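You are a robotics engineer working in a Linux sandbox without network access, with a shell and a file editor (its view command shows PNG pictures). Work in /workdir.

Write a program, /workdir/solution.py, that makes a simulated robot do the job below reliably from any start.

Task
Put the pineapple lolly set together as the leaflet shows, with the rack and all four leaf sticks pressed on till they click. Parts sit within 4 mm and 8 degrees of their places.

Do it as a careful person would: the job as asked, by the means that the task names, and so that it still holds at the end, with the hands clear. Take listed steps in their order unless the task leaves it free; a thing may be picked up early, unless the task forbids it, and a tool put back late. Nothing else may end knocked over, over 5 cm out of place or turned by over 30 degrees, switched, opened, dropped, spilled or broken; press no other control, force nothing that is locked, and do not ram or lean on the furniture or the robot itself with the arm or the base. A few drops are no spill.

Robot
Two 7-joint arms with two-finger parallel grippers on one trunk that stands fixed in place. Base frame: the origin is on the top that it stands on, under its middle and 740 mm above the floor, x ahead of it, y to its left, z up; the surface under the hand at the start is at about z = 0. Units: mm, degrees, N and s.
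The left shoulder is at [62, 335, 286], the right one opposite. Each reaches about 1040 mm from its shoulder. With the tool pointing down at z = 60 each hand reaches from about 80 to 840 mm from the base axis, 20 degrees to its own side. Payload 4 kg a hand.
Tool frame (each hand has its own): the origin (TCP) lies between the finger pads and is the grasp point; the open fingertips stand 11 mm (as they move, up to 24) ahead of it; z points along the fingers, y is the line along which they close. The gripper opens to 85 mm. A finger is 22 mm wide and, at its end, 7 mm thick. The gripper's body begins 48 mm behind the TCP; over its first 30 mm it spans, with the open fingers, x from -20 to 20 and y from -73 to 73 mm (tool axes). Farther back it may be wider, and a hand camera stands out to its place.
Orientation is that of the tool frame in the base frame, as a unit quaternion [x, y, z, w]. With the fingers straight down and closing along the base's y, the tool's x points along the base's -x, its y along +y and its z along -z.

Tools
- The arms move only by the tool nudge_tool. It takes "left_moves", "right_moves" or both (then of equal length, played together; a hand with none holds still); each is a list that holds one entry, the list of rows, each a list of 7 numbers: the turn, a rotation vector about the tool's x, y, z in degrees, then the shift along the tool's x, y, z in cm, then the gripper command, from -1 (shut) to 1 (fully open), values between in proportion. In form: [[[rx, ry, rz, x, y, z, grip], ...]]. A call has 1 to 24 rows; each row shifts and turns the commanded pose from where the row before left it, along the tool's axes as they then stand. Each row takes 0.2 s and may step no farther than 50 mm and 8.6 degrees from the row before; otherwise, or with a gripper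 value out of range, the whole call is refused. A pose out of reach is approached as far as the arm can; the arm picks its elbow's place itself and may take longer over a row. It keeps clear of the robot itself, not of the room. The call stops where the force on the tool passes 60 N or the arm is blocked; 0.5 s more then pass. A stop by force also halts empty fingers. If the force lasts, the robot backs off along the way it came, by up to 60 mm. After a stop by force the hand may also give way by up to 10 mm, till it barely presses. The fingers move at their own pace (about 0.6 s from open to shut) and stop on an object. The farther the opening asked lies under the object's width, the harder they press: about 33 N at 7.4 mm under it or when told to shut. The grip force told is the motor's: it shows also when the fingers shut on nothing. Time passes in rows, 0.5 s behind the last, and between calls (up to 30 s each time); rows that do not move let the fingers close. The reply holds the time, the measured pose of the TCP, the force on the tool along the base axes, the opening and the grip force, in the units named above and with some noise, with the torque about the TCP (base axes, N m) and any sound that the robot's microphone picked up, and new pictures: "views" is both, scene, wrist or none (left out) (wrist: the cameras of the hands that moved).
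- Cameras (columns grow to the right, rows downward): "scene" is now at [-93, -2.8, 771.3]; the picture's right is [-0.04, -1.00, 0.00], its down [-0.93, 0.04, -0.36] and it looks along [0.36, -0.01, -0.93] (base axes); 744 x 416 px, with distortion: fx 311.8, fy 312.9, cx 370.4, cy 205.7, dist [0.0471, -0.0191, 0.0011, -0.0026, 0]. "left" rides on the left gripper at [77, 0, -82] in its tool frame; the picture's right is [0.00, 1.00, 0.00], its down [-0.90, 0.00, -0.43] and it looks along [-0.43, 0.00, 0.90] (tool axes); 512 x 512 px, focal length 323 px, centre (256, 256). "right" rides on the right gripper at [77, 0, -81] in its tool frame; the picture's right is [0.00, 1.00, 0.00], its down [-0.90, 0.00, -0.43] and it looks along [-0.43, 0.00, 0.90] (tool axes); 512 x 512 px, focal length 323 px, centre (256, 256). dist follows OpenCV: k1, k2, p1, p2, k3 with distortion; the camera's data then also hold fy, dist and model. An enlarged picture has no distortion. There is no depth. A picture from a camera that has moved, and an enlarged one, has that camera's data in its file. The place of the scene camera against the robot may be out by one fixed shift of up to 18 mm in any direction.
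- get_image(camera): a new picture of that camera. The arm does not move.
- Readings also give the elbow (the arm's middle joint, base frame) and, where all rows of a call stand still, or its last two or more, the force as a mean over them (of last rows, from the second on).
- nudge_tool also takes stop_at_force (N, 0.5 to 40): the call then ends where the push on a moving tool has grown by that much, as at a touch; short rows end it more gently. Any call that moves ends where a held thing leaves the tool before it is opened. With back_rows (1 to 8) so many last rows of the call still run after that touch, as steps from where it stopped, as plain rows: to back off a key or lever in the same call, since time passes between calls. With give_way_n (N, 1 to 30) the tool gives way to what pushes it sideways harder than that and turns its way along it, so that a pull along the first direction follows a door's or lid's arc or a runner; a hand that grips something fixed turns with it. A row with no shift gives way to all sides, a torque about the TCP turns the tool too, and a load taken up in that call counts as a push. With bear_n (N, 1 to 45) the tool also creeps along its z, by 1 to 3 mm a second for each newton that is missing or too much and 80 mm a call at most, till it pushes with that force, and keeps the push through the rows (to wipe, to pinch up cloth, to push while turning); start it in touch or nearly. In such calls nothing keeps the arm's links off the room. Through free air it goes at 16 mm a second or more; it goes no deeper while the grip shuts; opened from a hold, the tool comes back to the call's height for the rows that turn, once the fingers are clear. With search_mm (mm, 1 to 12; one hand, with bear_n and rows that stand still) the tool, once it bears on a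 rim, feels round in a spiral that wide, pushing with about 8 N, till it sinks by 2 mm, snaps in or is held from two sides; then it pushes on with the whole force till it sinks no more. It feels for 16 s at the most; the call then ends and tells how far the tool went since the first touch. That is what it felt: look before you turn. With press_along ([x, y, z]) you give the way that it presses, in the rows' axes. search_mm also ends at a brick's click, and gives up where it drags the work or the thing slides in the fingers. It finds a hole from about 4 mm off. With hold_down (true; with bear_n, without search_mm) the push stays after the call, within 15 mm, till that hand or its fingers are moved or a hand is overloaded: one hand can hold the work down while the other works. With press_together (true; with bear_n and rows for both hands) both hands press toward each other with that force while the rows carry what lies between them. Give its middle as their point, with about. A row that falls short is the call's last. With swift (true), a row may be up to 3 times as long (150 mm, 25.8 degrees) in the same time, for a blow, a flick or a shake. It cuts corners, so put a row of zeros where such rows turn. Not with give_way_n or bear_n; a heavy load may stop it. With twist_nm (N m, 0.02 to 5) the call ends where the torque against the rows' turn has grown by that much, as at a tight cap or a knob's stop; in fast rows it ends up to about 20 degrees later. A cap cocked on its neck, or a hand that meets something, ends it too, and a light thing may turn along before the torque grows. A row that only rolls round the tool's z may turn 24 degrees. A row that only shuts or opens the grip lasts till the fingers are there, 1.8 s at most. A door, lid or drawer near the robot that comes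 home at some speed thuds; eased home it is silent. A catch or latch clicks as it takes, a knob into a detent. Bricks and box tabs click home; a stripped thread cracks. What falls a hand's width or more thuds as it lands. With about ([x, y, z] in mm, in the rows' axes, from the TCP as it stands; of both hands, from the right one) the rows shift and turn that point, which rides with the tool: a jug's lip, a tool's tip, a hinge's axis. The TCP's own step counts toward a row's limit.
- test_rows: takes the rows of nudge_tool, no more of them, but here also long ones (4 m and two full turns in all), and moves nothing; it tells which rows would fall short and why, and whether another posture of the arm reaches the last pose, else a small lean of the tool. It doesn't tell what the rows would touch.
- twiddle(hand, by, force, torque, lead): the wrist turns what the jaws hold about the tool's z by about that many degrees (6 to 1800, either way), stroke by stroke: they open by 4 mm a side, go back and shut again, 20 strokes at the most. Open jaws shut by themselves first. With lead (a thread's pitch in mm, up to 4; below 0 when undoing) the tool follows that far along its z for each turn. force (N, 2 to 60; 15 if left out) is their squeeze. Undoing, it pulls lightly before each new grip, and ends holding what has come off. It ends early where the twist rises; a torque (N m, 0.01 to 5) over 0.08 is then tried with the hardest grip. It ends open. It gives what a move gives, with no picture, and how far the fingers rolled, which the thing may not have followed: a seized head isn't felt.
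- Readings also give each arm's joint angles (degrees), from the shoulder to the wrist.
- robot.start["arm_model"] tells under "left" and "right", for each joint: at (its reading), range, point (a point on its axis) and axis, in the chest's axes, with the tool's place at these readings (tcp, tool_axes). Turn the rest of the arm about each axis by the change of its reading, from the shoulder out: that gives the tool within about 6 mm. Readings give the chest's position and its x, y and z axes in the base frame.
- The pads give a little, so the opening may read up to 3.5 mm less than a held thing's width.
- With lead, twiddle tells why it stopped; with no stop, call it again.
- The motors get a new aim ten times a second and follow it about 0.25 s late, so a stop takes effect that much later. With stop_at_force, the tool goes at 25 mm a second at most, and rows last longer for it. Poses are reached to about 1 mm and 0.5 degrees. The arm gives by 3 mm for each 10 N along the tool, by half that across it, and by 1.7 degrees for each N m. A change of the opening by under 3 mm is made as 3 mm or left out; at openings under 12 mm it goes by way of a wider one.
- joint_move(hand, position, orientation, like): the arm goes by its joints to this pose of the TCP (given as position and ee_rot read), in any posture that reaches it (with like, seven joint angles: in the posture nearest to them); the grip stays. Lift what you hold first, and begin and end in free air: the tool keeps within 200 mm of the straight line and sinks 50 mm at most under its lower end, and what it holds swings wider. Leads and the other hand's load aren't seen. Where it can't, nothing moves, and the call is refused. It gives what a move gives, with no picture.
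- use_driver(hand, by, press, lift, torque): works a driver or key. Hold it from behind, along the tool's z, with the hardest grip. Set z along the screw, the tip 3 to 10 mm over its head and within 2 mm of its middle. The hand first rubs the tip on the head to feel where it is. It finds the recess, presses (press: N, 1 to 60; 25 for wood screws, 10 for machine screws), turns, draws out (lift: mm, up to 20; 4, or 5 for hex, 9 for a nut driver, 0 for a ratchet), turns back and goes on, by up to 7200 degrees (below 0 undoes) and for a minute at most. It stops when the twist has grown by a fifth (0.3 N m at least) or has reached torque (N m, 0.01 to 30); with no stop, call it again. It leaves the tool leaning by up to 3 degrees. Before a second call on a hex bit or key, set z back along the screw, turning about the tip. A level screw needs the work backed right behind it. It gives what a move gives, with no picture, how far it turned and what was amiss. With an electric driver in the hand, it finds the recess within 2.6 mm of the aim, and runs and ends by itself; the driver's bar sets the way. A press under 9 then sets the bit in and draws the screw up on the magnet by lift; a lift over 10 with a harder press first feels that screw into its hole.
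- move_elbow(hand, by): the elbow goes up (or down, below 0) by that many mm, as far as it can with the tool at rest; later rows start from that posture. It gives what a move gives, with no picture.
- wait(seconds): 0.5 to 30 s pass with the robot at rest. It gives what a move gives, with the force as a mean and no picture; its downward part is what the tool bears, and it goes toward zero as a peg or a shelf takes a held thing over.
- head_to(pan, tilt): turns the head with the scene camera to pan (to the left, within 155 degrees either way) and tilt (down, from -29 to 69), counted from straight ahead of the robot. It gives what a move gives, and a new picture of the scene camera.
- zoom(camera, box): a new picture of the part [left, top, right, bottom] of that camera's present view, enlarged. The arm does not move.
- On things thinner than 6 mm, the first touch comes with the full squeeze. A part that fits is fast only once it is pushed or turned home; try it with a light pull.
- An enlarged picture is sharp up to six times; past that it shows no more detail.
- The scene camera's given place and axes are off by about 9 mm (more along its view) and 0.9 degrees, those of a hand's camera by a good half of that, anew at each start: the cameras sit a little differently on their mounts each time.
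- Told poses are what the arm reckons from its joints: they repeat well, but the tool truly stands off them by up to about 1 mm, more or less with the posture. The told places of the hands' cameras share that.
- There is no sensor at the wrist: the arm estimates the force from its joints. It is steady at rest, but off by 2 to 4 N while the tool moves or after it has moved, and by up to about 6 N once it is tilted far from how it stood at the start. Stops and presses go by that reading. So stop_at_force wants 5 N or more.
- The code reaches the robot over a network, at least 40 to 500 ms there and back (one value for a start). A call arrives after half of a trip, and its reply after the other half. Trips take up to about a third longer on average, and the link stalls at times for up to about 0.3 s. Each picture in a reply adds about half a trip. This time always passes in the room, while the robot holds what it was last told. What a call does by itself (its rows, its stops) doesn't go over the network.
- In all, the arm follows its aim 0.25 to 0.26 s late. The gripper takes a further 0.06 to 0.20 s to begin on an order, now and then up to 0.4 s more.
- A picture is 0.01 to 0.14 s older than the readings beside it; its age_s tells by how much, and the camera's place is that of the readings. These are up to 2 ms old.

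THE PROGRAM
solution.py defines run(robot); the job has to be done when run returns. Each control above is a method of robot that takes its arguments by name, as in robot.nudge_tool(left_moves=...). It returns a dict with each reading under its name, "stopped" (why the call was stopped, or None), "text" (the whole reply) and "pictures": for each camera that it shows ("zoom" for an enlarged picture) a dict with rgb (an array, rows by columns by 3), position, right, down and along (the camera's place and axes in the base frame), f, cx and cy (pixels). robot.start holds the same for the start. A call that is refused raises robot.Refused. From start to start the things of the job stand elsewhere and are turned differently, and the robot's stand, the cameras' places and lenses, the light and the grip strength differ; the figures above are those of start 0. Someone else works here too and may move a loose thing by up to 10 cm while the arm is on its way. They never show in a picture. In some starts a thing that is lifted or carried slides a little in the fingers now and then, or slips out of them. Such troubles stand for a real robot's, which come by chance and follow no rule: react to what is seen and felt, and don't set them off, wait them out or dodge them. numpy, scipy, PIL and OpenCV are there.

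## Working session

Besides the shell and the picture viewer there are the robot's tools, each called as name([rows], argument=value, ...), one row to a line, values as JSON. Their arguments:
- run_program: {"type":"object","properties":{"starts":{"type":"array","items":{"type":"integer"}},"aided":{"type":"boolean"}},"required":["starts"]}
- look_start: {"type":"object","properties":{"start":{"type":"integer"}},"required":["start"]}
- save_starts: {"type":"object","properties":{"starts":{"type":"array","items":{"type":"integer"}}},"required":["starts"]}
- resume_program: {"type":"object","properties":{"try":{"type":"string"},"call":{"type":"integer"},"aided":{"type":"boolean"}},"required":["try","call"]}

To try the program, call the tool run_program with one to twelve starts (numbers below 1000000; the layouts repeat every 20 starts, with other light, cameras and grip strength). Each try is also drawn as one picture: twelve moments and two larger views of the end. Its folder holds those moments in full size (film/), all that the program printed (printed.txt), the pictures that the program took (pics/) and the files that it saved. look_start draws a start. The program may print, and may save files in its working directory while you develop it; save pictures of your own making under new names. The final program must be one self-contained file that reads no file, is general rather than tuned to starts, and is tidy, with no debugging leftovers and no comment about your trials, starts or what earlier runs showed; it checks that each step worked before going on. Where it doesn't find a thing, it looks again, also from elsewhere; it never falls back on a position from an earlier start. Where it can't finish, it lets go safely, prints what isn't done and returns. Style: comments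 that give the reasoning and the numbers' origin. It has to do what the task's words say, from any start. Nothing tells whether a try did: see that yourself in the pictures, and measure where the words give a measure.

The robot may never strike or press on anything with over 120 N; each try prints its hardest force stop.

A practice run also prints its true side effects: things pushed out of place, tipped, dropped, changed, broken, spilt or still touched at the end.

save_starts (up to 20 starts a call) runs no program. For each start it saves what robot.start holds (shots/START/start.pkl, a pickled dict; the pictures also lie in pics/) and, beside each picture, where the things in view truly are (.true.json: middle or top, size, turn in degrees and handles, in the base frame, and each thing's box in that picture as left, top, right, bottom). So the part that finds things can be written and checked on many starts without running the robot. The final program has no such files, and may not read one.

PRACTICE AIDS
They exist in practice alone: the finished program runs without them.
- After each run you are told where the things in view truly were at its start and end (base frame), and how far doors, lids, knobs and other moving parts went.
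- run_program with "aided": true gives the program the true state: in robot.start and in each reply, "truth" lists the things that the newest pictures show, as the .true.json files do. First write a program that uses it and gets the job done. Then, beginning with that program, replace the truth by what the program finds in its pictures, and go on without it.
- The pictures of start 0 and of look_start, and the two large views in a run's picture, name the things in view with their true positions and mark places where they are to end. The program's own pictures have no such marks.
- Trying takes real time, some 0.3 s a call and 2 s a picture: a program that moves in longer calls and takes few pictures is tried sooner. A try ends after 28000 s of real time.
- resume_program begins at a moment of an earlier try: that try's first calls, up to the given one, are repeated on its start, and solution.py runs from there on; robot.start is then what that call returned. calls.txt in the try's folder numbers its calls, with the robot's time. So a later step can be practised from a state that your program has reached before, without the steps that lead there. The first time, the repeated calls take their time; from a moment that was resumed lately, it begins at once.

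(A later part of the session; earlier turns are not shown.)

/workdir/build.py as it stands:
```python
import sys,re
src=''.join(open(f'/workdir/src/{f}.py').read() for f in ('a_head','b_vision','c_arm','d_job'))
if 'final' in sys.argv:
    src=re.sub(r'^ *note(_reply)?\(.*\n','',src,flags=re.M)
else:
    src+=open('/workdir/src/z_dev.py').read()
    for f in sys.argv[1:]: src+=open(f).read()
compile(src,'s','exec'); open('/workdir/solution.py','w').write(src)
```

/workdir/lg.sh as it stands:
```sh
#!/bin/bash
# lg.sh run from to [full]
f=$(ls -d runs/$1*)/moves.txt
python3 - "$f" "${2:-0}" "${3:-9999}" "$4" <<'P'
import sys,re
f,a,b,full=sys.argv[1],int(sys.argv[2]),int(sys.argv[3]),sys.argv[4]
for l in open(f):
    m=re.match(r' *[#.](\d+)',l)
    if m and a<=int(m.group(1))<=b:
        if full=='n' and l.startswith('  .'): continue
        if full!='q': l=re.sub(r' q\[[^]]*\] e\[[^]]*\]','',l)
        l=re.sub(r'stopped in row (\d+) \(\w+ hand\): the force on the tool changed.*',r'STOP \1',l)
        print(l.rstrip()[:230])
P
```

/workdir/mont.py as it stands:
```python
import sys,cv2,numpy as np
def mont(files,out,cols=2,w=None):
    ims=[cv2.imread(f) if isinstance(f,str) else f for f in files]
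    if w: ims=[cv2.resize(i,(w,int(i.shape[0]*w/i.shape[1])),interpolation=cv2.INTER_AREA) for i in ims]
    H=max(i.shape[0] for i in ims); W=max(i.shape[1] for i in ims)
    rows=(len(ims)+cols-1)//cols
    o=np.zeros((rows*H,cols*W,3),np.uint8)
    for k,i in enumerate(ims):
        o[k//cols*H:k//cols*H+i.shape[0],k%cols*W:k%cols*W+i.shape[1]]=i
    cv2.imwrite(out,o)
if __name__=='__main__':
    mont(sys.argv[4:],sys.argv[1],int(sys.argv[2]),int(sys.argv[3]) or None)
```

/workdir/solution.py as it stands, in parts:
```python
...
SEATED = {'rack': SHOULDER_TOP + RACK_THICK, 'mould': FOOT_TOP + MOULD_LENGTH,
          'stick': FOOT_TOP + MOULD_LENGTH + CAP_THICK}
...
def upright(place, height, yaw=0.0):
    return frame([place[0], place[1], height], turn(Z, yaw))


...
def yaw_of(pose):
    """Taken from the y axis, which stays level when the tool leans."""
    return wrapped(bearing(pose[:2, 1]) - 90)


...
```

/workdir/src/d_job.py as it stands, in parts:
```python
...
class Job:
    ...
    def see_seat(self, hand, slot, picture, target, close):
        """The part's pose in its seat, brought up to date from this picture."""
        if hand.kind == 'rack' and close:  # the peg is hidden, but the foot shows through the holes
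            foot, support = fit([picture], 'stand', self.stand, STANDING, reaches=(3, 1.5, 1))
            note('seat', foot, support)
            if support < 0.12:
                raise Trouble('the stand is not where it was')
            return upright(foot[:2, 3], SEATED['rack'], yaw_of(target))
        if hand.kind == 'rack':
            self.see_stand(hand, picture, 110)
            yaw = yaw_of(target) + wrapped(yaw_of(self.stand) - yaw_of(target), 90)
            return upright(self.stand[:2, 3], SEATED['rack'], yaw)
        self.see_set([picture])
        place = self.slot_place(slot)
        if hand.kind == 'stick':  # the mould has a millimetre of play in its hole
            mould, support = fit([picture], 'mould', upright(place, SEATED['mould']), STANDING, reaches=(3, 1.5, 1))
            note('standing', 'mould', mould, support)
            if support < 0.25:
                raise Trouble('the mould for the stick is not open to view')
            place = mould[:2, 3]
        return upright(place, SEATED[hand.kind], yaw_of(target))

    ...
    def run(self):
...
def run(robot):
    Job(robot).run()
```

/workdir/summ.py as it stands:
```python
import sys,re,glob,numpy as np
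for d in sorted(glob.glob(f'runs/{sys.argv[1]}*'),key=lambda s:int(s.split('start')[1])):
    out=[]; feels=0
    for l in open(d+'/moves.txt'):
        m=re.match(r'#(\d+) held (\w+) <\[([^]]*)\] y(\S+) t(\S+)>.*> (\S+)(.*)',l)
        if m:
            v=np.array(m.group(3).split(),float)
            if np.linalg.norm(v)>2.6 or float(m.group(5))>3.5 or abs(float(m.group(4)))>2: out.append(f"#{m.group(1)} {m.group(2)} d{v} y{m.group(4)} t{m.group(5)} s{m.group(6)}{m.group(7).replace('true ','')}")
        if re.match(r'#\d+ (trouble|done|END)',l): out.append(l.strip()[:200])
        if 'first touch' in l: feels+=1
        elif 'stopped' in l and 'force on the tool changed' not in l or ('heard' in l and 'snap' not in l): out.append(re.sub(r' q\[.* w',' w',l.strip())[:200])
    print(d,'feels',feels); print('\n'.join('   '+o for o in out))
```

```bash
cd /workdir && python3 summ.py 042 | cut -c1-220; python3 - <<'E'
import glob,re,numpy as np
for d in sorted(glob.glob('runs/042*')):
    v={}
    for l in open(d+'/moves.txt'):
        m=re.match(r'#(\d+) (peg|calibrate|held \w+|standing \w+|seat|set|mount|inspect \w+) .*[>\]] (\S+) ?(\S+)?',l.split('ERR')[0].strip())
        if m:
            try: v.setdefault(m.group(2),[]).append(float(m.group(4) or m.group(3)))
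            except: pass
    print(d[9:].ljust(12),' '.join(f"{k}:{min(x):.2f}/{np.median(x):.2f}" for k,x in v.items() if not k.startswith('standing')), ' '.join(f"{k}:{np.median(x):.2f}" for k,x in v.items() if k.startswith('standing')))
E
```

```text
runs/042_start12 feels 0
   #208 done True [stick stick stick stick]
   #9999 END [('mould', 1.7, 45.0, 0), ('mould', 1.2, 45.0, 0), ('mould', 1.2, 45.0, 0), ('mould', 1.3, 45.0, 0), ('stick', 1.7, 73.0, 0), ('stick', 1.2, 73.0, 0), ('stick', 1.2, 73.0, 0), ('stick', 1.3,
runs/042_start1016 feels 0
   #34 rack d[-0.34 -0.05  0.31] y2.7 t0.6 s0.95 ERR [-2.5  1.3 -0.3] yaw 0.0 tilt 0
   #207 done True [stick stick stick stick]
   #9999 END [('mould', 1.4, 45.0, 0), ('mould', 1.2, 45.0, 0), ('mould', 0.8, 45.0, 0), ('mould', 1.5, 45.0, 0), ('stick', 1.2, 73.0, 0), ('stick', 1.5, 73.0, 0), ('stick', 1.4, 73.0, 0), ('stick', 0.8,
runs/042_start1041 feels 0
   #206 done True [stick stick stick stick]
   #9999 END [('mould', 0.3, 45.0, 0), ('mould', 1.2, 45.0, 0), ('mould', 0.8, 45.0, 0), ('mould', 1.2, 45.0, 0), ('stick', 0.3, 73.0, 0), ('stick', 0.8, 73.0, 0), ('stick', 1.2, 73.0, 0), ('stick', 1.2,
runs/042_start1061 feels 0
   #206 done True [stick stick stick stick]
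   #9999 END [('mould', 0.5, 45.0, 0), ('mould', 0.5, 45.0, 0), ('mould', 0.5, 45.0, 0), ('mould', 1.4, 45.0, 0), ('stick', 0.5, 73.0, 0), ('stick', 0.5, 73.0, 0), ('stick', 0.5, 73.0, 0), ('stick', 1.4,
runs/042_start1073 feels 0
   #34 rack d[0.56 0.61 0.97] y-3.0 t0.1 s0.97 ERR [-0.8 -0.1  1.1] yaw -15.0 tilt 0
   #103 mould d[ 2.93 -0.53  3.81] y-0.0 t2.0 s0.70 ERR [ 1.6  0.8 -0.1] yaw 8.0 tilt 3
   #106 mould d[1.68 0.32 2.08] y-0.1 t1.1 s0.76 ERR [1.4 0.7 0.4] yaw 9.0 tilt 2
   #209 done True [stick stick stick stick]
   #9999 END [('mould', 1.0, 45.0, 0), ('mould', 1.1, 45.0, 0), ('mould', 0.6, 45.0, 0), ('mould', 0.6, 45.0, 0), ('stick', 1.1, 73.0, 0), ('stick', 0.6, 73.0, 0), ('stick', 1.0, 73.0, 0), ('stick', 0.6,
runs/042_start1083 feels 0
   #227 done True [stick stick stick stick]
   #9999 END [('mould', 2.1, 45.0, 0), ('mould', 1.5, 45.0, 0), ('mould', 0.7, 45.0, 0), ('mould', 1.6, 45.0, 0), ('stick', 1.5, 73.0, 0), ('stick', 1.6, 73.0, 0), ('stick', 0.7, 73.0, 0), ('stick', 2.1,
runs/042_start1093 feels 1
   #78 trouble the mould is no longer where it was seen
   #229 done True [stick stick stick stick]
   #9999 END [('mould', 0.6, 45.0, 0), ('mould', 0.4, 45.0, 0), ('mould', 0.6, 45.0, 0), ('mould', 1.0, 45.0, 0), ('stick', 0.4, 73.0, 0), ('stick', 1.0, 73.0, 0), ('stick', 0.6, 73.0, 0), ('stick', 0.6,
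runs/042_start1114 feels 0
   #105 mould d[ 2.55 -0.51 -2.21] y0.0 t0.3 s0.75 ERR [ 2.6 -1.3 -2.1] yaw -27.0 tilt 4
   #174 stick d[-1.71 -0.48 -4.86] y0.1 t0.1 s1.00 ERR [-0. -0. -1.] yaw -28.0 tilt 1
   #210 done True [stick stick stick stick]
   #9999 END [('mould', 0.7, 45.0, 0), ('mould', 0.9, 45.0, 0), ('mould', 0.3, 45.0, 0), ('mould', 0.3, 45.0, 0), ('stick', 0.9, 73.0, 0), ('stick', 0.3, 73.0, 0), ('stick', 0.7, 73.0, 0), ('stick', 0.3,
runs/042_start1122 feels 0
   #115 trouble the mould is no longer where it was seen
   #228 done True [stick stick stick stick]
   #9999 END [('mould', 0.4, 45.0, 0), ('mould', 0.4, 45.0, 0), ('mould', 1.2, 45.0, 0), ('mould', 1.2, 45.0, 0), ('stick', 0.4, 73.0, 0), ('stick', 1.2, 73.0, 0), ('stick', 0.4, 73.0, 0), ('stick', 1.2,
runs/042_start1135 feels 1
   #206 done True [stick stick stick stick]
   #9999 END [('mould', 1.2, 45.0, 0), ('mould', 1.1, 45.0, 0), ('mould', 1.4, 45.0, 0), ('mould', 0.9, 45.0, 0), ('stick', 1.3, 73.0, 0), ('stick', 1.4, 73.0, 0), ('stick', 1.1, 73.0, 0), ('stick', 0.9,
runs/042_start660248 feels 0
   #210 done True [stick stick stick stick]
   #9999 END [('mould', 1.7, 45.0, 0), ('mould', 0.3, 45.0, 0), ('mould', 0.3, 45.0, 0), ('mould', 0.9, 45.0, 0), ('stick', 0.3, 73.0, 0), ('stick', 0.9, 73.0, 0), ('stick', 1.7, 73.0, 0), ('stick', 0.3,
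start1016    calibrate:0.85/1.00 mount:0.20/0.29 peg:0.79/0.89 held rack:0.95/0.95 seat:0.54/0.54 held mould:0.67/0.76 set:0.46/0.66 held stick:0.87/0.96 inspect stick:0.56/0.66 standing rack:0.73 standing mould:0.98 standing stick:0.99
start1041    calibrate:1.00/1.00 mount:0.15/0.18 peg:0.90/0.91 held rack:0.97/0.97 seat:0.50/0.50 held mould:0.68/0.77 set:0.45/0.65 held stick:0.72/0.91 inspect stick:0.90/0.92 standing rack:0.75 standing mould:1.00 standing stick:1.00
start1061    calibrate:0.92/1.00 mount:0.23/0.23 peg:0.75/0.80 held rack:0.93/0.96 seat:0.41/0.41 held mould:0.71/0.77 set:0.48/0.66 held stick:0.73/0.85 inspect stick:0.94/0.97 standing rack:0.94 standing mould:0.97 standing stick:1.00
start1073    calibrate:1.00/1.00 mount:0.20/0.23 peg:0.77/0.84 held rack:0.97/0.98 seat:0.45/0.45 held mould:0.68/0.71 set:0.47/0.68 held stick:0.84/0.93 inspect stick:0.91/0.94 standing rack:0.73 standing mould:0.97 standing stick:0.99
start1083    calibrate:0.99/1.00 mount:0.31/0.33 peg:0.79/0.79 held rack:0.95/0.95 seat:0.24/0.24 held mould:0.57/0.80 set:0.40/0.65 held stick:0.89/0.97 inspect stick:0.69/0.80 standing rack:0.73 standing mould:0.95 standing stick:0.99
start1093    calibrate:0.99/1.00 mount:0.23/0.24 peg:0.74/0.80 held rack:0.98/0.98 seat:0.47/0.47 held mould:0.62/0.76 set:0.39/0.63 inspect mould:0.61/0.61 held stick:0.85/0.87 inspect stick:0.76/0.85 standing rack:0.45 standing mould:0.95 standing stick:0.98
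start1114    calibrate:1.00/1.00 mount:0.21/0.23 peg:0.87/0.93 held rack:0.92/0.94 seat:0.38/0.38 held mould:0.72/0.77 set:0.49/0.64 held stick:0.69/0.92 inspect stick:0.89/0.92 standing rack:0.99 standing mould:1.00 standing stick:1.00
start1122    calibrate:0.99/1.00 mount:0.23/0.23 peg:0.74/0.74 held rack:0.94/0.95 seat:0.20/0.20 held mould:0.76/0.79 set:0.51/0.66 inspect mould:0.45/0.53 held stick:0.83/0.98 inspect stick:0.81/0.87 standing rack:1.00 standing mould:0.95 standing stick:1.00
start1135    calibrate:0.99/1.00 mount:0.22/0.27 peg:0.87/0.93 held rack:0.95/0.96 seat:0.49/0.49 held mould:0.71/0.75 set:0.51/0.63 held stick:0.69/0.95 inspect stick:0.71/0.74 standing rack:0.99 standing mould:0.99 standing stick:0.99
start12      calibrate:1.00/1.00 mount:0.20/0.22 peg:0.84/0.90 held rack:0.93/0.95 seat:0.34/0.34 held mould:0.61/0.72 set:0.56/0.64 held stick:0.70/0.90 inspect stick:0.73/0.78 standing rack:0.97 standing mould:1.00 standing stick:0.99
start660248  calibrate:0.98/1.00 mount:0.24/0.26 peg:0.92/0.92 held rack:0.97/0.98 seat:0.45/0.45 held mould:0.64/0.70 set:0.46/0.61 held stick:0.73/0.82 inspect stick:0.76/0.78 standing rack:0.98 standing mould:0.97 standing stick:0.95
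```

```bash
cd /workdir && ./lg.sh 042_start1083 55 135 n | cut -c1-170
```

```text
#60 standing mould <[178.91 327.8   75.08] y0.0 t0.0> 0.81 ERR [ 0.9 -0.2 -0.9] true yaw 0.0 tilt 0
#60 standing mould <[178.92 327.8   75.06] y0.0 t0.0> 0.83 ERR [ 0.9 -0.2 -0.9] true yaw 0.0 tilt 0
#63 standing mould <[178.97 327.63  76.23] y-0.0 t0.0> 0.79 ERR [ 1.  -0.4  0.2] true yaw 0.0 tilt 0
#63 standing mould <[178.96 327.63  76.24] y-0.0 t0.0> 0.79 ERR [ 1.  -0.4  0.2] true yaw 0.0 tilt 0
#68 held mould <[-0.5  -0.09  1.16] y0.0 t0.0> <[320.81 170.57 192.  ] y4.4 t0.2> 0.57 ERR [-0.3 -0.4  1. ] true yaw -22.0 tilt 0
#68 set <[253.39 164.95  49.81] y-0.4 t0.0> 0.78
#71 held mould <[ 0.32 -0.07 -0.33] y-0.0 t0.0> <[221.34 197.53 161.97] y4.5 t0.2> 0.92 ERR [ 0.2 -0.4  1. ] true yaw -22.0 tilt 0
#71 set <[253.26 164.37  49.51] y-0.6 t0.0> 0.73
#71 hover 0.39 0.28
#73 left 1.17 False
#79 standing mould <[194.06 -28.93  75.8 ] y0.0 t0.0> 0.00 ERR [11.1 11.1 -0.2] true yaw 0.0 tilt 0
#79 standing mould <[184.02 -40.35  75.54] y0.0 t0.0> 0.98 ERR [ 1.  -0.4 -0.5] true yaw 0.0 tilt 0
#82 standing mould <[183.67 -40.65  76.14] y-0.0 t0.0> 0.99 ERR [ 0.7 -0.7  0.1] true yaw 0.0 tilt 0
#82 standing mould <[183.67 -40.66  76.14] y-0.0 t0.0> 0.99 ERR [ 0.7 -0.7  0.1] true yaw 0.0 tilt 0
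#87 held mould <[ 0.16 -0.82 -0.59] y-1.0 t0.3> <[292.92 179.73 189.54] y20.9 t0.3> 0.78 ERR [ 1.  -0.4 -0.5] true yaw 0.0 tilt 0
#87 set <[254.79 165.35  48.95] y-0.5 t0.0> 0.86
#90 held mould <[0.04 0.28 0.07] y0.2 t0.1> <[287.45 197.82 162.31] y22.1 t0.3> 0.77 ERR [ 1.3 -0.3 -0.7] true yaw 1.0 tilt 1
#90 set <[254.54 165.14  48.73] y-0.4 t0.0> 0.86
#90 hover 0.51 0.33
#92 left 0.11 False
#96 standing mould <[ 192.18 -117.72   75.93] y0.0 t0.0> 0.00 ERR [ 9.2 12.3 -0.1] true yaw 0.0 tilt 0
#96 standing mould <[ 183.86 -130.35   75.74] y0.0 t0.0> 0.98 ERR [ 0.9 -0.4 -0.3] true yaw 0.0 tilt 0
#99 standing mould <[ 183.71 -131.01   75.85] y0.0 t0.0> 0.98 ERR [ 0.7 -1.  -0.2] true yaw 0.0 tilt 0
#99 standing mould <[ 183.71 -131.01   75.85] y0.0 t0.0> 0.98 ERR [ 0.7 -1.  -0.2] true yaw 0.0 tilt 0
#104 held mould <[ 0.24 -1.14  0.4 ] y-0.8 t0.4> <[286.92 192.37 190.25] y40.2 t0.7> 0.80 ERR [ 1.4 -0.5 -0.7] true yaw 26.0 tilt 0
#104 set <[254.62 165.34  49.1 ] y-0.4 t0.0> 0.80
#107 held mould <[-0.45  0.24  0.22] y-0.4 t0.1> <[221.02 132.76 161.76] y40.2 t0.2> 0.83 ERR [ 1.1 -0.3 -0.2] true yaw 26.0 tilt 0
#107 set <[255.01 164.78  49.07] y-0.4 t0.0> 0.52
#107 hover 1.26 0.73
#109 left -0.14 False
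#130 standing mould <[185.56 415.26  75.72] y0.0 t0.0> 0.08 ERR [ 7.6 -2.7 -0.3] true yaw 0.0 tilt 0
#130 standing mould <[178.59 419.06  73.77] y0.0 t0.0> 1.00 ERR [ 0.6  1.1 -2.2] true yaw 0.0 tilt 0
#133 standing mould <[178.52 418.97  75.6 ] y0.0 t0.0> 0.98 ERR [ 0.5  1.  -0.4] true yaw 0.0 tilt 0
#133 standing mould <[178.52 418.97  75.6 ] y0.0 t0.0> 0.98 ERR [ 0.5  1.  -0.4] true yaw 0.0 tilt 0
```

```bash
cd /workdir && ./lg.sh 042_start1083 5 12 n | cut -c1-400; grep -h "^#.* \(survey\|inspect\)" runs/042_start1083/moves.txt | cut -c1-420;  ./lg.sh 042_start1083 108 131 | cut -c1-150; grep -h "^#.* \(peg\|seat\)" runs/042*/moves.txt | cut -c1-150
```

```text
#6 survey <[265.  177.5   9. ] y0.0 t0.0> <[444. 154.   0.] y0.0 t0.0> rack:[[313.62 379.67]] mould:[[190.67 335.67] [198.12 -23.5 ] [ 198.61 -111.1 ]] stick:[[366.41  -6.95] [ 367.64 -122.27] [291.26  -7.66] [ 292.06 -122.42]]
#8 calibrate <[307.44 367.12  10.52] y15.2 t0.5> 1.00
#11 calibrate <[307.34 366.95   9.37] y15.1 t0.4> 1.00
#6 survey <[265.  177.5   9. ] y0.0 t0.0> <[444. 154.   0.] y0.0 t0.0> rack:[[313.62 379.67]] mould:[[190.67 335.67] [198.12 -23.5 ] [ 198.61 -111.1 ]] stick:[[366.41  -6.95] [ 367.64 -122.27] [291.26  -7.66] [ 292.06 -122.42]] 
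#225 inspect stick [-0.12  0.61  0.31] 1.00 0.69 
#225 inspect stick [-0.6   0.02  1.06] 0.98 0.81 
#225 inspect stick [ 0.73 -1.22 -0.42] 0.98 0.79 
#225 inspect stick [-0.76 -0.8   0.42] 1.00 0.80 
#225 inspected [stick stick stick stick] rack:[] mould:[] stick:[] 
  .108 r t202.0 [222.0, 132.0, 87.3] y42 F[0.9, 1.0, 0.3] w40.5
  .109 r t204.1 [221.9, 132.5, 82.1] y42 F[1.9, 0.1, 1.2] w40.5 STOP 7
#109 left -0.14 False
  .110 r t205.2 [222.0, 132.5, 82.0] y42 F[1.9, 0.2, 0.7] w54.0
  .111 r t206.8 [222.5, 132.4, 200.7] y42 F[1.4, 1.5, -0.3] w54.0
  .112 r t209.0 [291.0, -97.2, 230.4] y10 F[1.1, -0.2, -0.5] w54.0
  .113 r t211.5 [360.4, -324.9, 260.1] y-43 F[1.5, -0.1, 0.1] w54.0
  .114 l t215.3 [390.2, 161.6, 219.3] y19 F[2.2, 0.6, -0.1] w54.7
  .116 l t218.1 [139.6, 167.7, 219.7] y-17 F[1.2, 1.2, -0.1] w54.7
  .118 l t222.1 [249.9, 361.9, 239.6] y56 F[2.0, 1.4, 1.1] w54.7
  .119 l t224.7 [359.9, 555.2, 259.6] y81 F[1.3, 0.8, -0.5] w54.7
  .120 r t227.3 [389.2, -54.1, 219.3] y-5 F[0.9, 0.5, 0.3] w54.0
  .122 r t229.7 [160.1, -59.6, 219.8] y24 F[1.1, 0.7, -0.2] w53.6
  .124 r t233.2 [291.1, -260.3, 219.4] y-29 F[1.4, 1.2, -0.7] w54.0
  .126 r t235.1 [360.4, -325.8, 260.2] y-43 F[1.2, -0.1, 0.0] w54.0
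  .127 l t237.2 [394.5, 376.5, 219.6] y53 F[0.7, 0.9, 0.5] w54.7
  .129 l t240.8 [189.0, 414.6, 165.2] y77 F[0.5, 3.3, 0.7] w54.7
#130 standing mould <[185.56 415.26  75.72] y0.0 t0.0> 0.08 ERR [ 7.6 -2.7 -0.3] true yaw 0.0 tilt 0
#130 standing mould <[178.59 419.06  73.77] y0.0 t0.0> 1.00 ERR [ 0.6  1.1 -2.2] true yaw 0.0 tilt 0
  .131 l t242.7 [178.5, 418.8, 148.8] y81 F[0.6, 2.2, 1.2] w60.8
#24 peg <[265.71 -16.79   9.  ] y88.1 t0.0> 0.79 ERR [-1.3  1.2  0.5] true yaw -3.0 tilt 0
#35 peg <[264.99 -17.57   9.  ] y-2.0 t0.0> 0.98 ERR [-2.   0.4  0.5] true yaw -3.0 tilt 0
#38 seat <[265.27 -16.99   8.85] y-2.0 t0.0> 0.54 ERR [-1.7  1.   0.3] true yaw -3.0 tilt 0
#23 peg <[289.16 -19.4    9.  ] y2.8 t0.0> 0.91 ERR [ 1.2 -0.4  0.5] true yaw 3.0 tilt 0
#34 peg <[288.89 -19.52   9.  ] y2.5 t0.0> 0.90 ERR [ 0.9 -0.5  0.5] true yaw 3.0 tilt 0
#37 seat <[288.74 -19.48   9.42] y2.5 t0.0> 0.50 ERR [ 0.7 -0.5  0.9] true yaw 3.0 tilt 0
#22 peg <[288.28 -19.76   9.  ] y2.9 t0.0> 0.86 ERR [ 0.3 -0.8  0.5] true yaw 3.0 tilt 0
#33 peg <[287.92 -19.99   9.  ] y2.6 t0.0> 0.75 ERR [-0.1 -1.   0.5] true yaw 3.0 tilt 0
#36 seat <[287.96 -19.77   9.09] y2.6 t0.0> 0.41 ERR [-0.  -0.8  0.6] true yaw 3.0 tilt 0
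#24 peg <[300.91 -42.     9.  ] y77.9 t0.0> 0.77 ERR [-0.1 -0.   0.5] true yaw -12.0 tilt 0
#35 peg <[300.02 -41.82   9.  ] y77.8 t0.0> 0.92 ERR [-1.   0.2  0.5] true yaw -12.0 tilt 0
#38 seat <[300.24 -41.78   9.43] y77.8 t0.0> 0.45 ERR [-0.8  0.2  0.9] true yaw -12.0 tilt 0
#22 peg <[254.06 165.58   9.  ] y89.6 t0.0> 0.79 ERR [-0.9  0.6  0.5] true yaw 0.0 tilt 0
#33 peg <[253.47 165.81   9.  ] y-0.4 t0.0> 0.79 ERR [-1.5  0.8  0.5] true yaw 0.0 tilt 0
#36 seat <[253.98 165.9    9.65] y-0.4 t0.0> 0.24 ERR [-1.   0.9  1.1] true yaw 0.0 tilt 0
#23 peg <[301.29 -41.29   9.  ] y77.8 t0.0> 0.74 ERR [0.3 0.7 0.5] true yaw -12.0 tilt 0
#34 peg <[300.55 -41.     9.  ] y77.5 t0.0> 0.86 ERR [-0.4  1.   0.5] true yaw -12.0 tilt 0
#37 seat <[300.77 -41.02   9.74] y77.5 t0.0> 0.47 ERR [-0.2  1.   1.2] true yaw -12.0 tilt 0
#23 peg <[202.7   37.13   9.  ] y12.2 t0.0> 0.87 ERR [-0.3  0.1  0.5] true yaw 12.0 tilt 0
#34 peg <[202.65  37.38   9.  ] y12.2 t0.0> 0.98 ERR [-0.4  0.4  0.5] true yaw 12.0 tilt 0
#37 seat <[202.55  37.07   8.22] y12.2 t0.0> 0.38 ERR [-0.4  0.1 -0.3] true yaw 12.0 tilt 0
#23 peg <[256.09  33.54   9.  ] y70.0 t0.0> 0.74 ERR [ 1.1 -0.5  0.5] true yaw -20.0 tilt 0
#34 peg <[255.23  33.65   9.  ] y70.0 t0.0> 0.74 ERR [ 0.2 -0.4  0.5] true yaw -20.0 tilt 0
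#37 seat <[253.31  34.75   9.86] y70.0 t0.0> 0.20 ERR [-1.7  0.8  1.4] true yaw -20.0 tilt 0
#22 peg <[283.83 -21.63   9.  ] y19.8 t0.0> 0.87 ERR [ 1.8 -0.6  0.5] true yaw 19.0 tilt 0
#33 peg <[284.11 -22.06   9.  ] y20.0 t0.0> 0.98 ERR [ 2.1 -1.1  0.5] true yaw 19.0 tilt 0
#36 seat <[283.7  -21.35   8.43] y20.0 t0.0> 0.49 ERR [ 1.7 -0.4 -0.1] true yaw 19.0 tilt 0
#24 peg <[282.35 -19.73   9.  ] y21.4 t0.0> 0.96 ERR [ 0.3 -1.7  0.5] true yaw 21.0 tilt 0
#35 peg <[282.04 -19.57   9.  ] y21.3 t0.0> 0.84 ERR [ 0.  -1.6  0.5] true yaw 21.0 tilt 0
#38 seat <[282.18 -19.49   9.2 ] y21.3 t0.0> 0.34 ERR [ 0.2 -1.5  0.7] true yaw 21.0 tilt 0
#23 peg <[305.93  -9.48   9.  ] y11.0 t0.0> 0.92 ERR [0.9 0.5 0.5] true yaw 11.0 tilt 0
#34 peg <[305.41  -9.32   9.  ] y11.0 t0.0> 0.92 ERR [0.4 0.7 0.5] true yaw 11.0 tilt 0
#37 seat <[305.31  -9.48   9.06] y11.0 t0.0> 0.45 ERR [0.3 0.5 0.6] true yaw 11.0 tilt 0
```

```bash
cd /workdir && ls runs/042_start1083/pics | head -12; f=$(ls runs/042_start1083/pics/*_zoom.png | head -1); cp $f tmp/z.png
```

```text
000_left.json
000_left.png
000_right.json
000_right.png
000_scene.json
000_scene.png
006_scene.json
006_scene.png
007_zoom.json
007_zoom.png
009_left.json
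009_left.png
```

View /workdir/tmp/z.png

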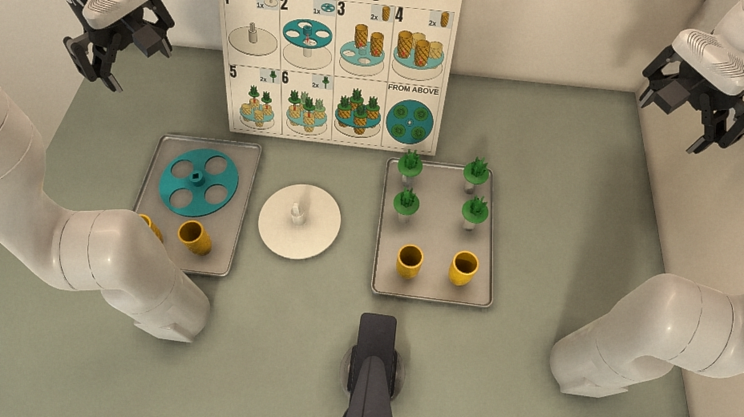

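```bash
cd /workdir && ls runs/042_start1122/pics | sed -n 17,36p | tr '\n' ' '; python3 - <<'E'
import glob,re
out=[]
for s in (1122,1083,1016):
    d=f'runs/042_start{s}'
    for key in ('peg','seat'):
        n=[int(re.match(r'#(\d+)',l).group(1)) for l in open(d+'/moves.txt') if re.match(r'#\d+ '+key,l)][-1]
        fs=sorted(glob.glob(d+'/pics/*.png'),key=lambda f:abs(int(f.split('/')[-1][:3])-n-1))
        out.append(fs[0])
print(out)
import subprocess; subprocess.run(['python3','mont.py','tmp/m.jpg','2','500',*out])
E
```

```text
020_left.json 020_left.png 023_left.json 023_left.png 026_left.json 026_left.png 027_zoom.json 027_zoom.png 030_left.json 030_left.png 033_left.json 033_left.png 040_left.json 040_left.png 041_zoom.json 041_zoom.png 044_left.json 044_left.png 056_right.json 056_right.png ['runs/042_start1122/pics/033_left.png', 'runs/042_start1122/pics/040_left.png', 'runs/042_start1083/pics/033_left.png', 'runs/042_start1083/pics/039_left.png', 'runs/042_start1016/pics/034_left.png', 'runs/042_start1016/pics/041_left.png']
```

View /workdir/tmp/m.jpg

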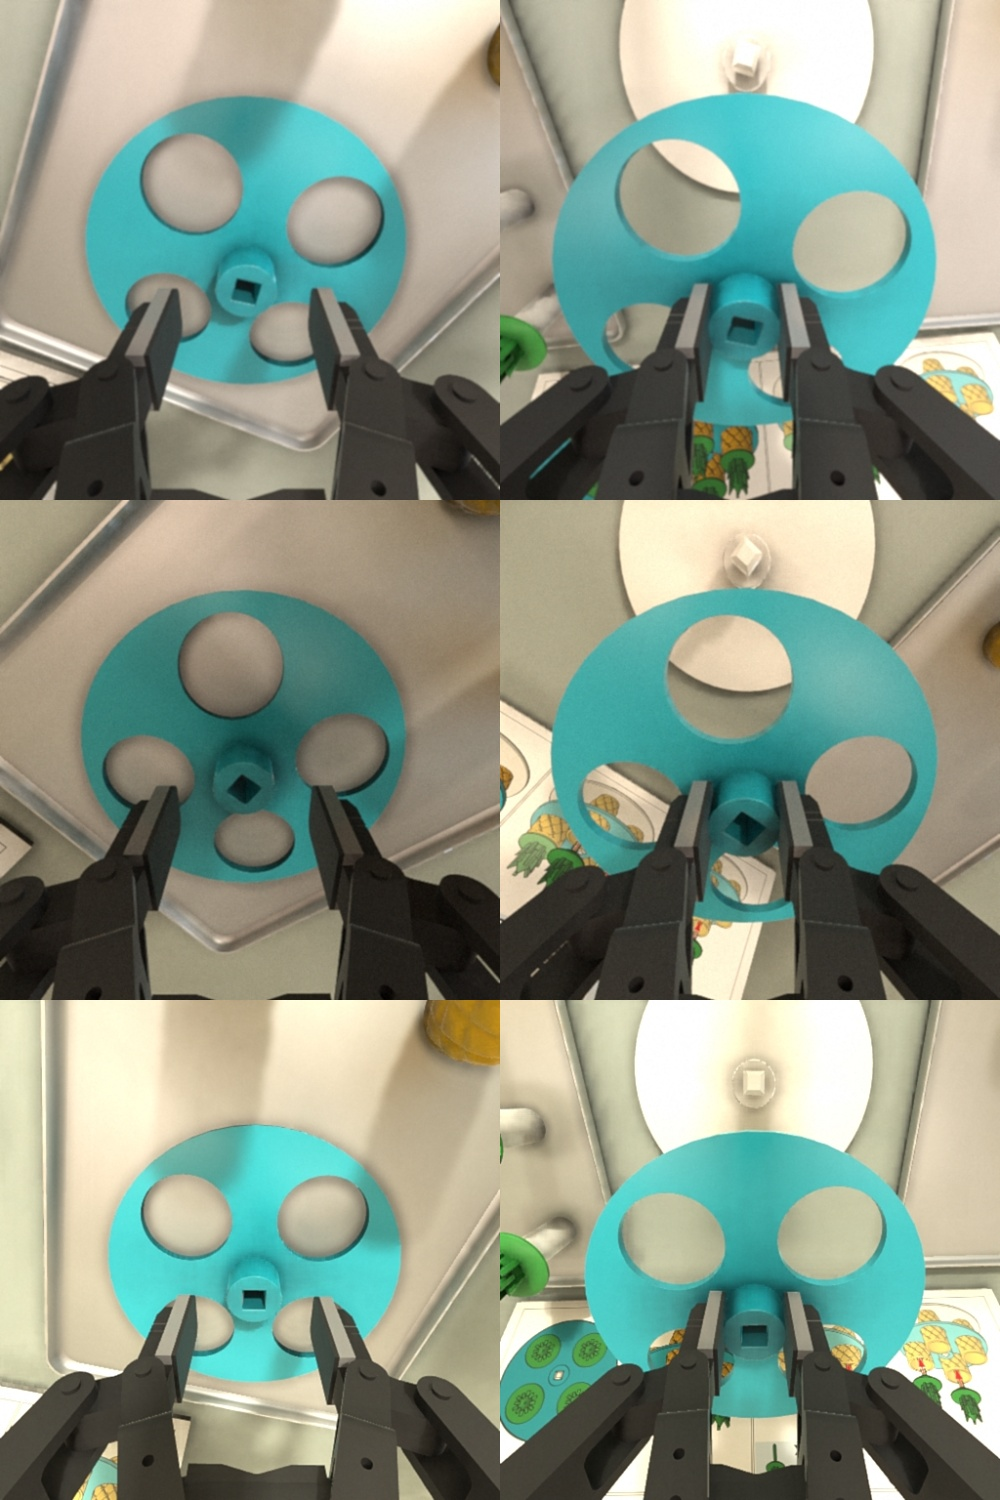

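```bash
cd /workdir && ls runs/042_start1083/pics | grep -E "^04.*png"; ls runs/042_start1016/pics | grep -E "^04.*png"; python3 mont.py tmp/m.jpg 3 500 runs/042_start1122/pics/044_left.png runs/042_start1083/pics/043_left.png runs/042_start1016/pics/045_left.png; grep -h "^#.* seat" runs/0[23]*/moves.txt | awk '{for(i=1;i<=NF;i++) if($i ~ /^t0.0>/) print $(i+1)}' | sort -n | head -20 | tr '\n' ' '
```

```text
040_zoom.png
044_left.png
041_left.png
042_zoom.png
045_left.png
0.00 0.06 0.20 0.21 0.23 0.24 0.26 0.27 0.28 0.29 0.32 0.33 0.33 0.33 0.34 0.35 0.35 0.35 0.36 0.36 [ WARN:0@0.015] global loadsave.cpp:275 findDecoder imread_('runs/042_start1083/pics/043_left.png'): can't open/read file: check file path/integrity
Traceback (most recent call last):
  File "/workdir/mont.py", line 12, in <module>
    mont(sys.argv[4:],sys.argv[1],int(sys.argv[2]),int(sys.argv[3]) or None)
    ~~~~^^^^^^^^^^^^^^^^^^^^^^^^^^^^^^^^^^^^^^^^^^^^^^^^^^^^^^^^^^^^^^^^^^^^
  File "/workdir/mont.py", line 4, in mont
    if w: ims=[cv2.resize(i,(w,int(i.shape[0]*w/i.shape[1])),interpolation=cv2.INTER_AREA) for i in ims]
                                   ^^^^^^^
AttributeError: 'NoneType' object has no attribute 'shape'
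```

View /workdir/tmp/m.jpg

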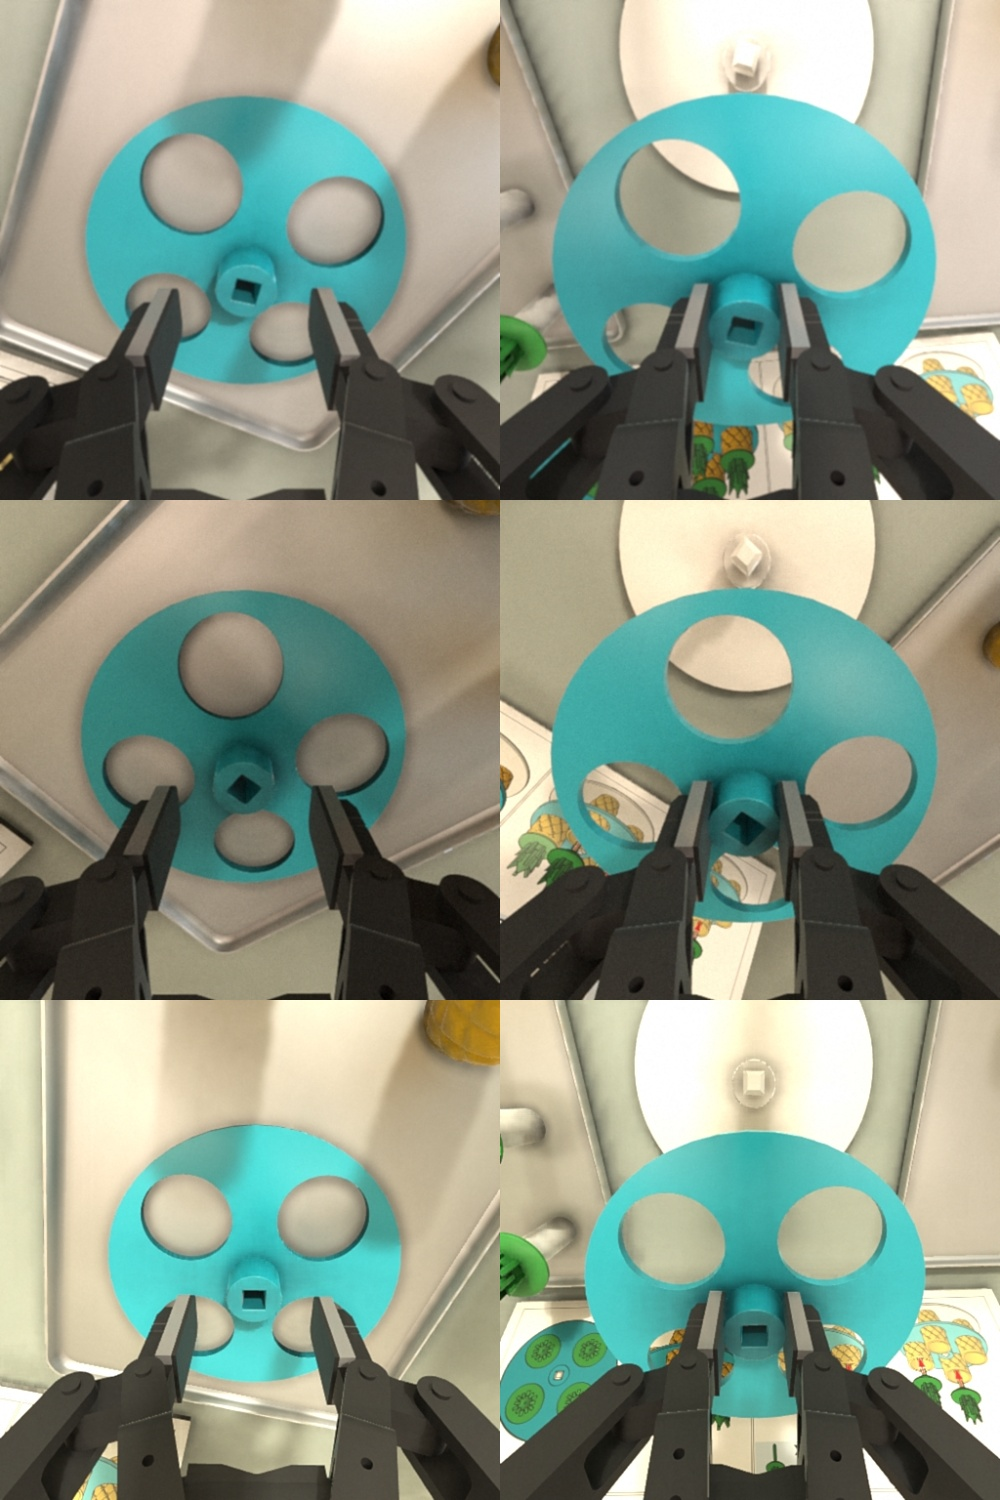

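```bash
cd /workdir && python3 mont.py tmp/m2.jpg 3 450 runs/042_start1122/pics/044_left.png runs/042_start1083/pics/044_left.png runs/042_start1016/pics/045_left.png; grep "^#.* seat" runs/0[23]*/moves.txt | awk '{for(i=1;i<=NF;i++) if($i ~ /^t0.0>/) print $(i+1), $1}' | sort -n | head -10
```

```text
0.00 runs/026_start10/moves.txt:#36
0.06 runs/026_start7/moves.txt:#36
0.20 runs/022_start0/moves.txt:#37
0.21 runs/024_start59/moves.txt:#36
0.23 runs/027_start18/moves.txt:#39
0.24 runs/021_start43/moves.txt:#38
0.26 runs/020_start3/moves.txt:#69
0.27 runs/027_start6/moves.txt:#55
0.28 runs/023_start6/moves.txt:#36
0.29 runs/022_start2/moves.txt:#37
```

View /workdir/tmp/m2.jpg

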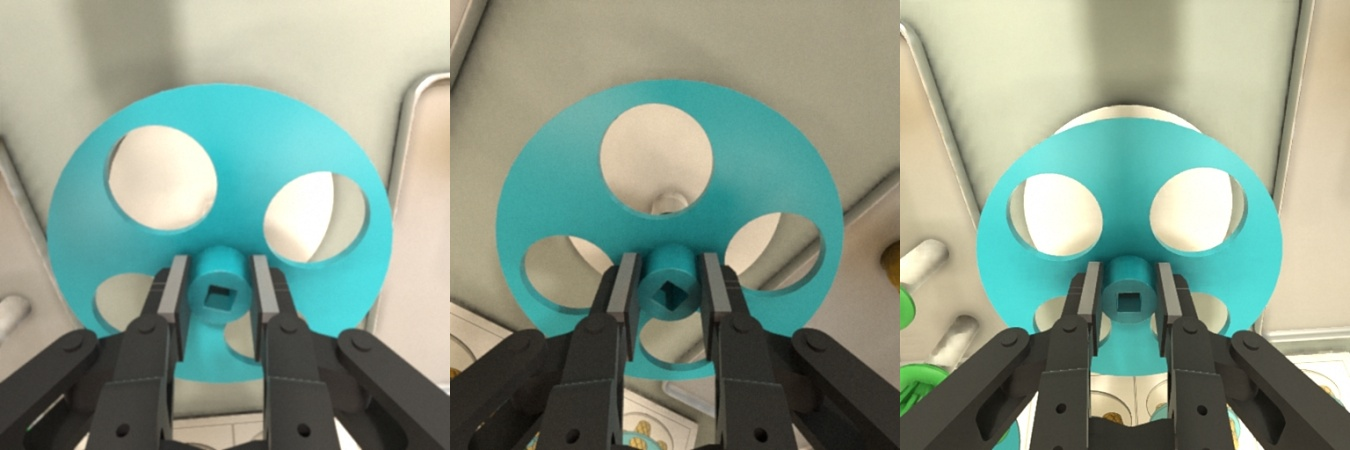

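```bash
cd /workdir && sed -n '/^def fit(/,/^STANDING/p' src/b_vision.py; python3 - <<'E'
import glob,re,numpy as np
rows=[]
for f in sorted(glob.glob('runs/0[234]*/moves.txt')):
    peg=None; L=open(f).read().split('\n')
    for i,l in enumerate(L):
        m=re.match(r'#(\d+) (peg|seat) <\[([^]]*)\].*> (\S+)',l)
        if m:
            v=np.array(m.group(3).split(),float)
            if m.group(2)=='peg': peg=v
            elif peg is not None:
                nxt=[x for x in L[i:i+40] if re.match(r'#\d+ (set|mount) ',x)]
                rest=' '.join(L[i:i+12])
                rows.append((float(m.group(4)),f[5:-10],(v-peg).round(1),'feel' if 'first touch' in rest else ''))
                peg=None
rows.sort(key=lambda r:r[0])
for r in rows[:16]: print(r)
D=np.array([r[2] for r in rows if r[0]>0.3]); print(len(D),D.std(0),abs(D).max(0)); print([r for r in rows if r[3]])
E
./lg.sh 026_start10 28 45 n | cut -c1-200; ./lg.sh 026_start7 28 45 n | cut -c1-200
```

```text
def fit(pictures, kind, guess, slack, reaches=(5, 3, 1.5, 1), whole=False):
    """The pose near `guess` whose outline matches the pictures, and the share of the outline that they bear out.

    `slack` tells how far the guess may be out, along and about the part's own axes. Edges far from the outline get no
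    weight, so fingers and other parts may hide some of it.
    """
    step, support = np.zeros(6), 0.0
    for reach in reaches:
        pose = stepped(guess, step)
        edges = [find_edges(picture, kind, pose, reach, whole) for picture in pictures]
        if sum(len(each[0]) for each in edges) < 15:
            return pose, 0.0
        scale = np.concatenate([p.pixel_size(carry(pose, e[0])) for p, e in zip(pictures, edges)])

        def errors(values):
            return scale * np.concatenate([misfit(p, stepped(guess, values), e) for p, e in zip(pictures, edges)])

        error = errors(step)
        slopes = np.column_stack([(errors(step + 0.01 * axis) - error) / 0.01 for axis in np.eye(6)])
        stiffness = np.diag((0.5 / np.asarray(slack, float)) ** 2)
        change = np.zeros(6)
        for cut in reach * np.array([1.5, 1.0, 0.7, 0.6, 0.6]):
            weights = np.clip(1 - ((error + slopes @ change) / cut) ** 2, 0, 1) ** 2
            weighted = slopes.T * weights
            change = -np.linalg.solve(weighted @ slopes + stiffness, weighted @ error + stiffness @ step)
        step = step + change
        # Soft silhouettes are found less exactly than the edges of flat faces.
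        tolerance = np.maximum(0.8 if whole else 0.4, 0.7 * scale)
        support = (abs(errors(step)) < tolerance).sum() / sum(each[3] for each in edges)
    return stepped(guess, step), support


STANDING = (10, 10, 2, 0.01, 0.01, 0.01)  # the slack of a round part that stands upright at a known height
(0.0, '026_start10', array([-28.7,  -4. ,  -0.9]), '')
(0.06, '026_start7', array([33.6,  2.8, -0.6]), '')
(0.2, '022_start0', array([-1.9,  0.3, -0.1]), '')
(0.2, '042_start1122', array([-1.9,  1.1,  0.9]), '')
(0.21, '024_start59', array([0.4, 0.3, 0.7]), '')
(0.23, '027_start18', array([-1.6,  0.2, -0.7]), 'feel')
(0.24, '021_start43', array([ 0.1,  0.5, -0.3]), '')
(0.24, '042_start1083', array([0.5, 0.1, 0.7]), '')
(0.26, '020_start3', array([-0.3, -0.4,  1. ]), '')
(0.27, '027_start6', array([0.1, 0.2, 0.9]), '')
(0.28, '023_start6', array([0.5, 0.1, 0.5]), '')
(0.29, '022_start2', array([ 0.1,  0.5, -1.1]), '')
(0.32, '020_start5', array([-0.5,  0. ,  0. ]), '')
(0.33, '020_start0', array([ 0. , -0.1,  0. ]), '')
(0.33, '023_start3', array([-0.1,  0.1,  0.3]), '')
(0.33, '027_start12', array([-0.1, -0.3, -0.4]), '')
55 [0.27269091 0.46413877 0.36720972] [0.8 1.6 0.8]
[(0.23, '027_start18', array([-1.6,  0.2, -0.7]), 'feel'), (0.42, '022_start9', array([ 0.1,  0.7, -0.2]), 'feel'), (0.44, '024_start68', array([0.2, 0.5, 0.7]), 'feel'), (0.45, '020_start17', array([-0.5, -0.1,  0.2]), 'feel'), (0.49, '042_start1135', array([-0.4,  0.7, -0.6]), 'feel'), (0.5, '023_start8', array([-0. ,  0.3, -0.7]), 'feel')]
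#32 held rack <[-0.52  0.2  -0.43] y-0.2 t0.3> <[307.58 121.11 122.6 ] y0.4 t0.3> 0.92 ERR [-0.4 -0.9 -0.4] true yaw 0.0 tilt 0
#32 done FALSIFY [rack 0] [-29.  -3.   0.]
#33 peg <[224.45  84.62   9.  ] y90.5 t0.0> 0.83 ERR [-0.5 -0.4  0.5] true yaw 0.0 tilt 0
#36 held rack <[ 0.25 -0.07  0.18] y0.1 t0.1> <[194.89  82.06  84.09] y0.5 t0.2> 0.94 ERR [-0.1 -1.   0.1] true yaw 0.0 tilt 0
#36 seat <[195.75  80.64   8.08] y90.5 t0.0> 0.00 ERR [-29.3  -4.4  -0.4] true yaw 0.0 tilt 0
#36 trouble the stand is not where it was
#44 survey <[227.78  86.46   9.  ] y90.5 t0.0> <[438. 142.   0.] y0.0 t0.0> rack:[] mould:[[189.08 353.83] [189.15 263.94] [186.21 -77.3 ] [ 188.08 -167.62]] stick:[[358.55 -56.63] [ 361.44 -175.22] [
#32 held rack <[ 0.79 -0.45  0.08] y0.1 t0.2> <[360.19 -18.85 123.24] y-0.2 t0.1> 0.92 ERR [-0.8  0.2  0.2] true yaw 0.0 tilt 0
#32 done FALSIFY [rack 0] [36.  2.  0.]
#33 peg <[268.7  -21.87   9.  ] y-0.4 t0.0> 0.88 ERR [-0.3  1.1  0.5] true yaw 0.0 tilt 0
#36 held rack <[-0.21 -0.06  0.24] y-0.2 t0.1> <[304.03 -19.51  83.88] y-0.6 t0.1> 0.96 ERR [-1.   0.5 -0.1] true yaw 0.0 tilt 0
#36 seat <[302.25 -19.06   8.36] y-0.4 t0.0> 0.06 ERR [33.2  3.9 -0.1] true yaw 0.0 tilt 0
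#36 trouble the stand is not where it was
#44 survey <[271.8  -19.57   9.  ] y-0.4 t0.0> <[435.  88.   0.] y-1.0 t0.0> rack:[] mould:[[180.84 250.84] [179.73 161.07] [ 189.01 -188.26] [ 189.78 -278.45]] stick:[[ 361.78 -169.47] [ 362.6  -287.
```

```bash
cd /workdir && python3 - <<'E'
p='src/d_job.py'; s=open(p).read()
old="""            return upright(foot[:2, 3], SEATED['rack'], yaw_of(target))
"""
new="""            # Two short arcs tell that it is still there, but tell its place less well than the peg did.
            return upright(foot[:2, 3], SEATED['rack'], yaw_of(target)) if support > 0.3 else target
"""
assert old in s
open(p,'w').write(s.replace(old,new))
E
python3 build.py final && cp solution.py tmp/solution_final_3.py && awk 'length>120' solution.py | wc -l; grep -n "note" solution.py; python3 -m pyflakes solution.py 2>&1 | head; wc -l solution.py
```

```text
0
python3.13: No module named pyflakes
1578 solution.py
```

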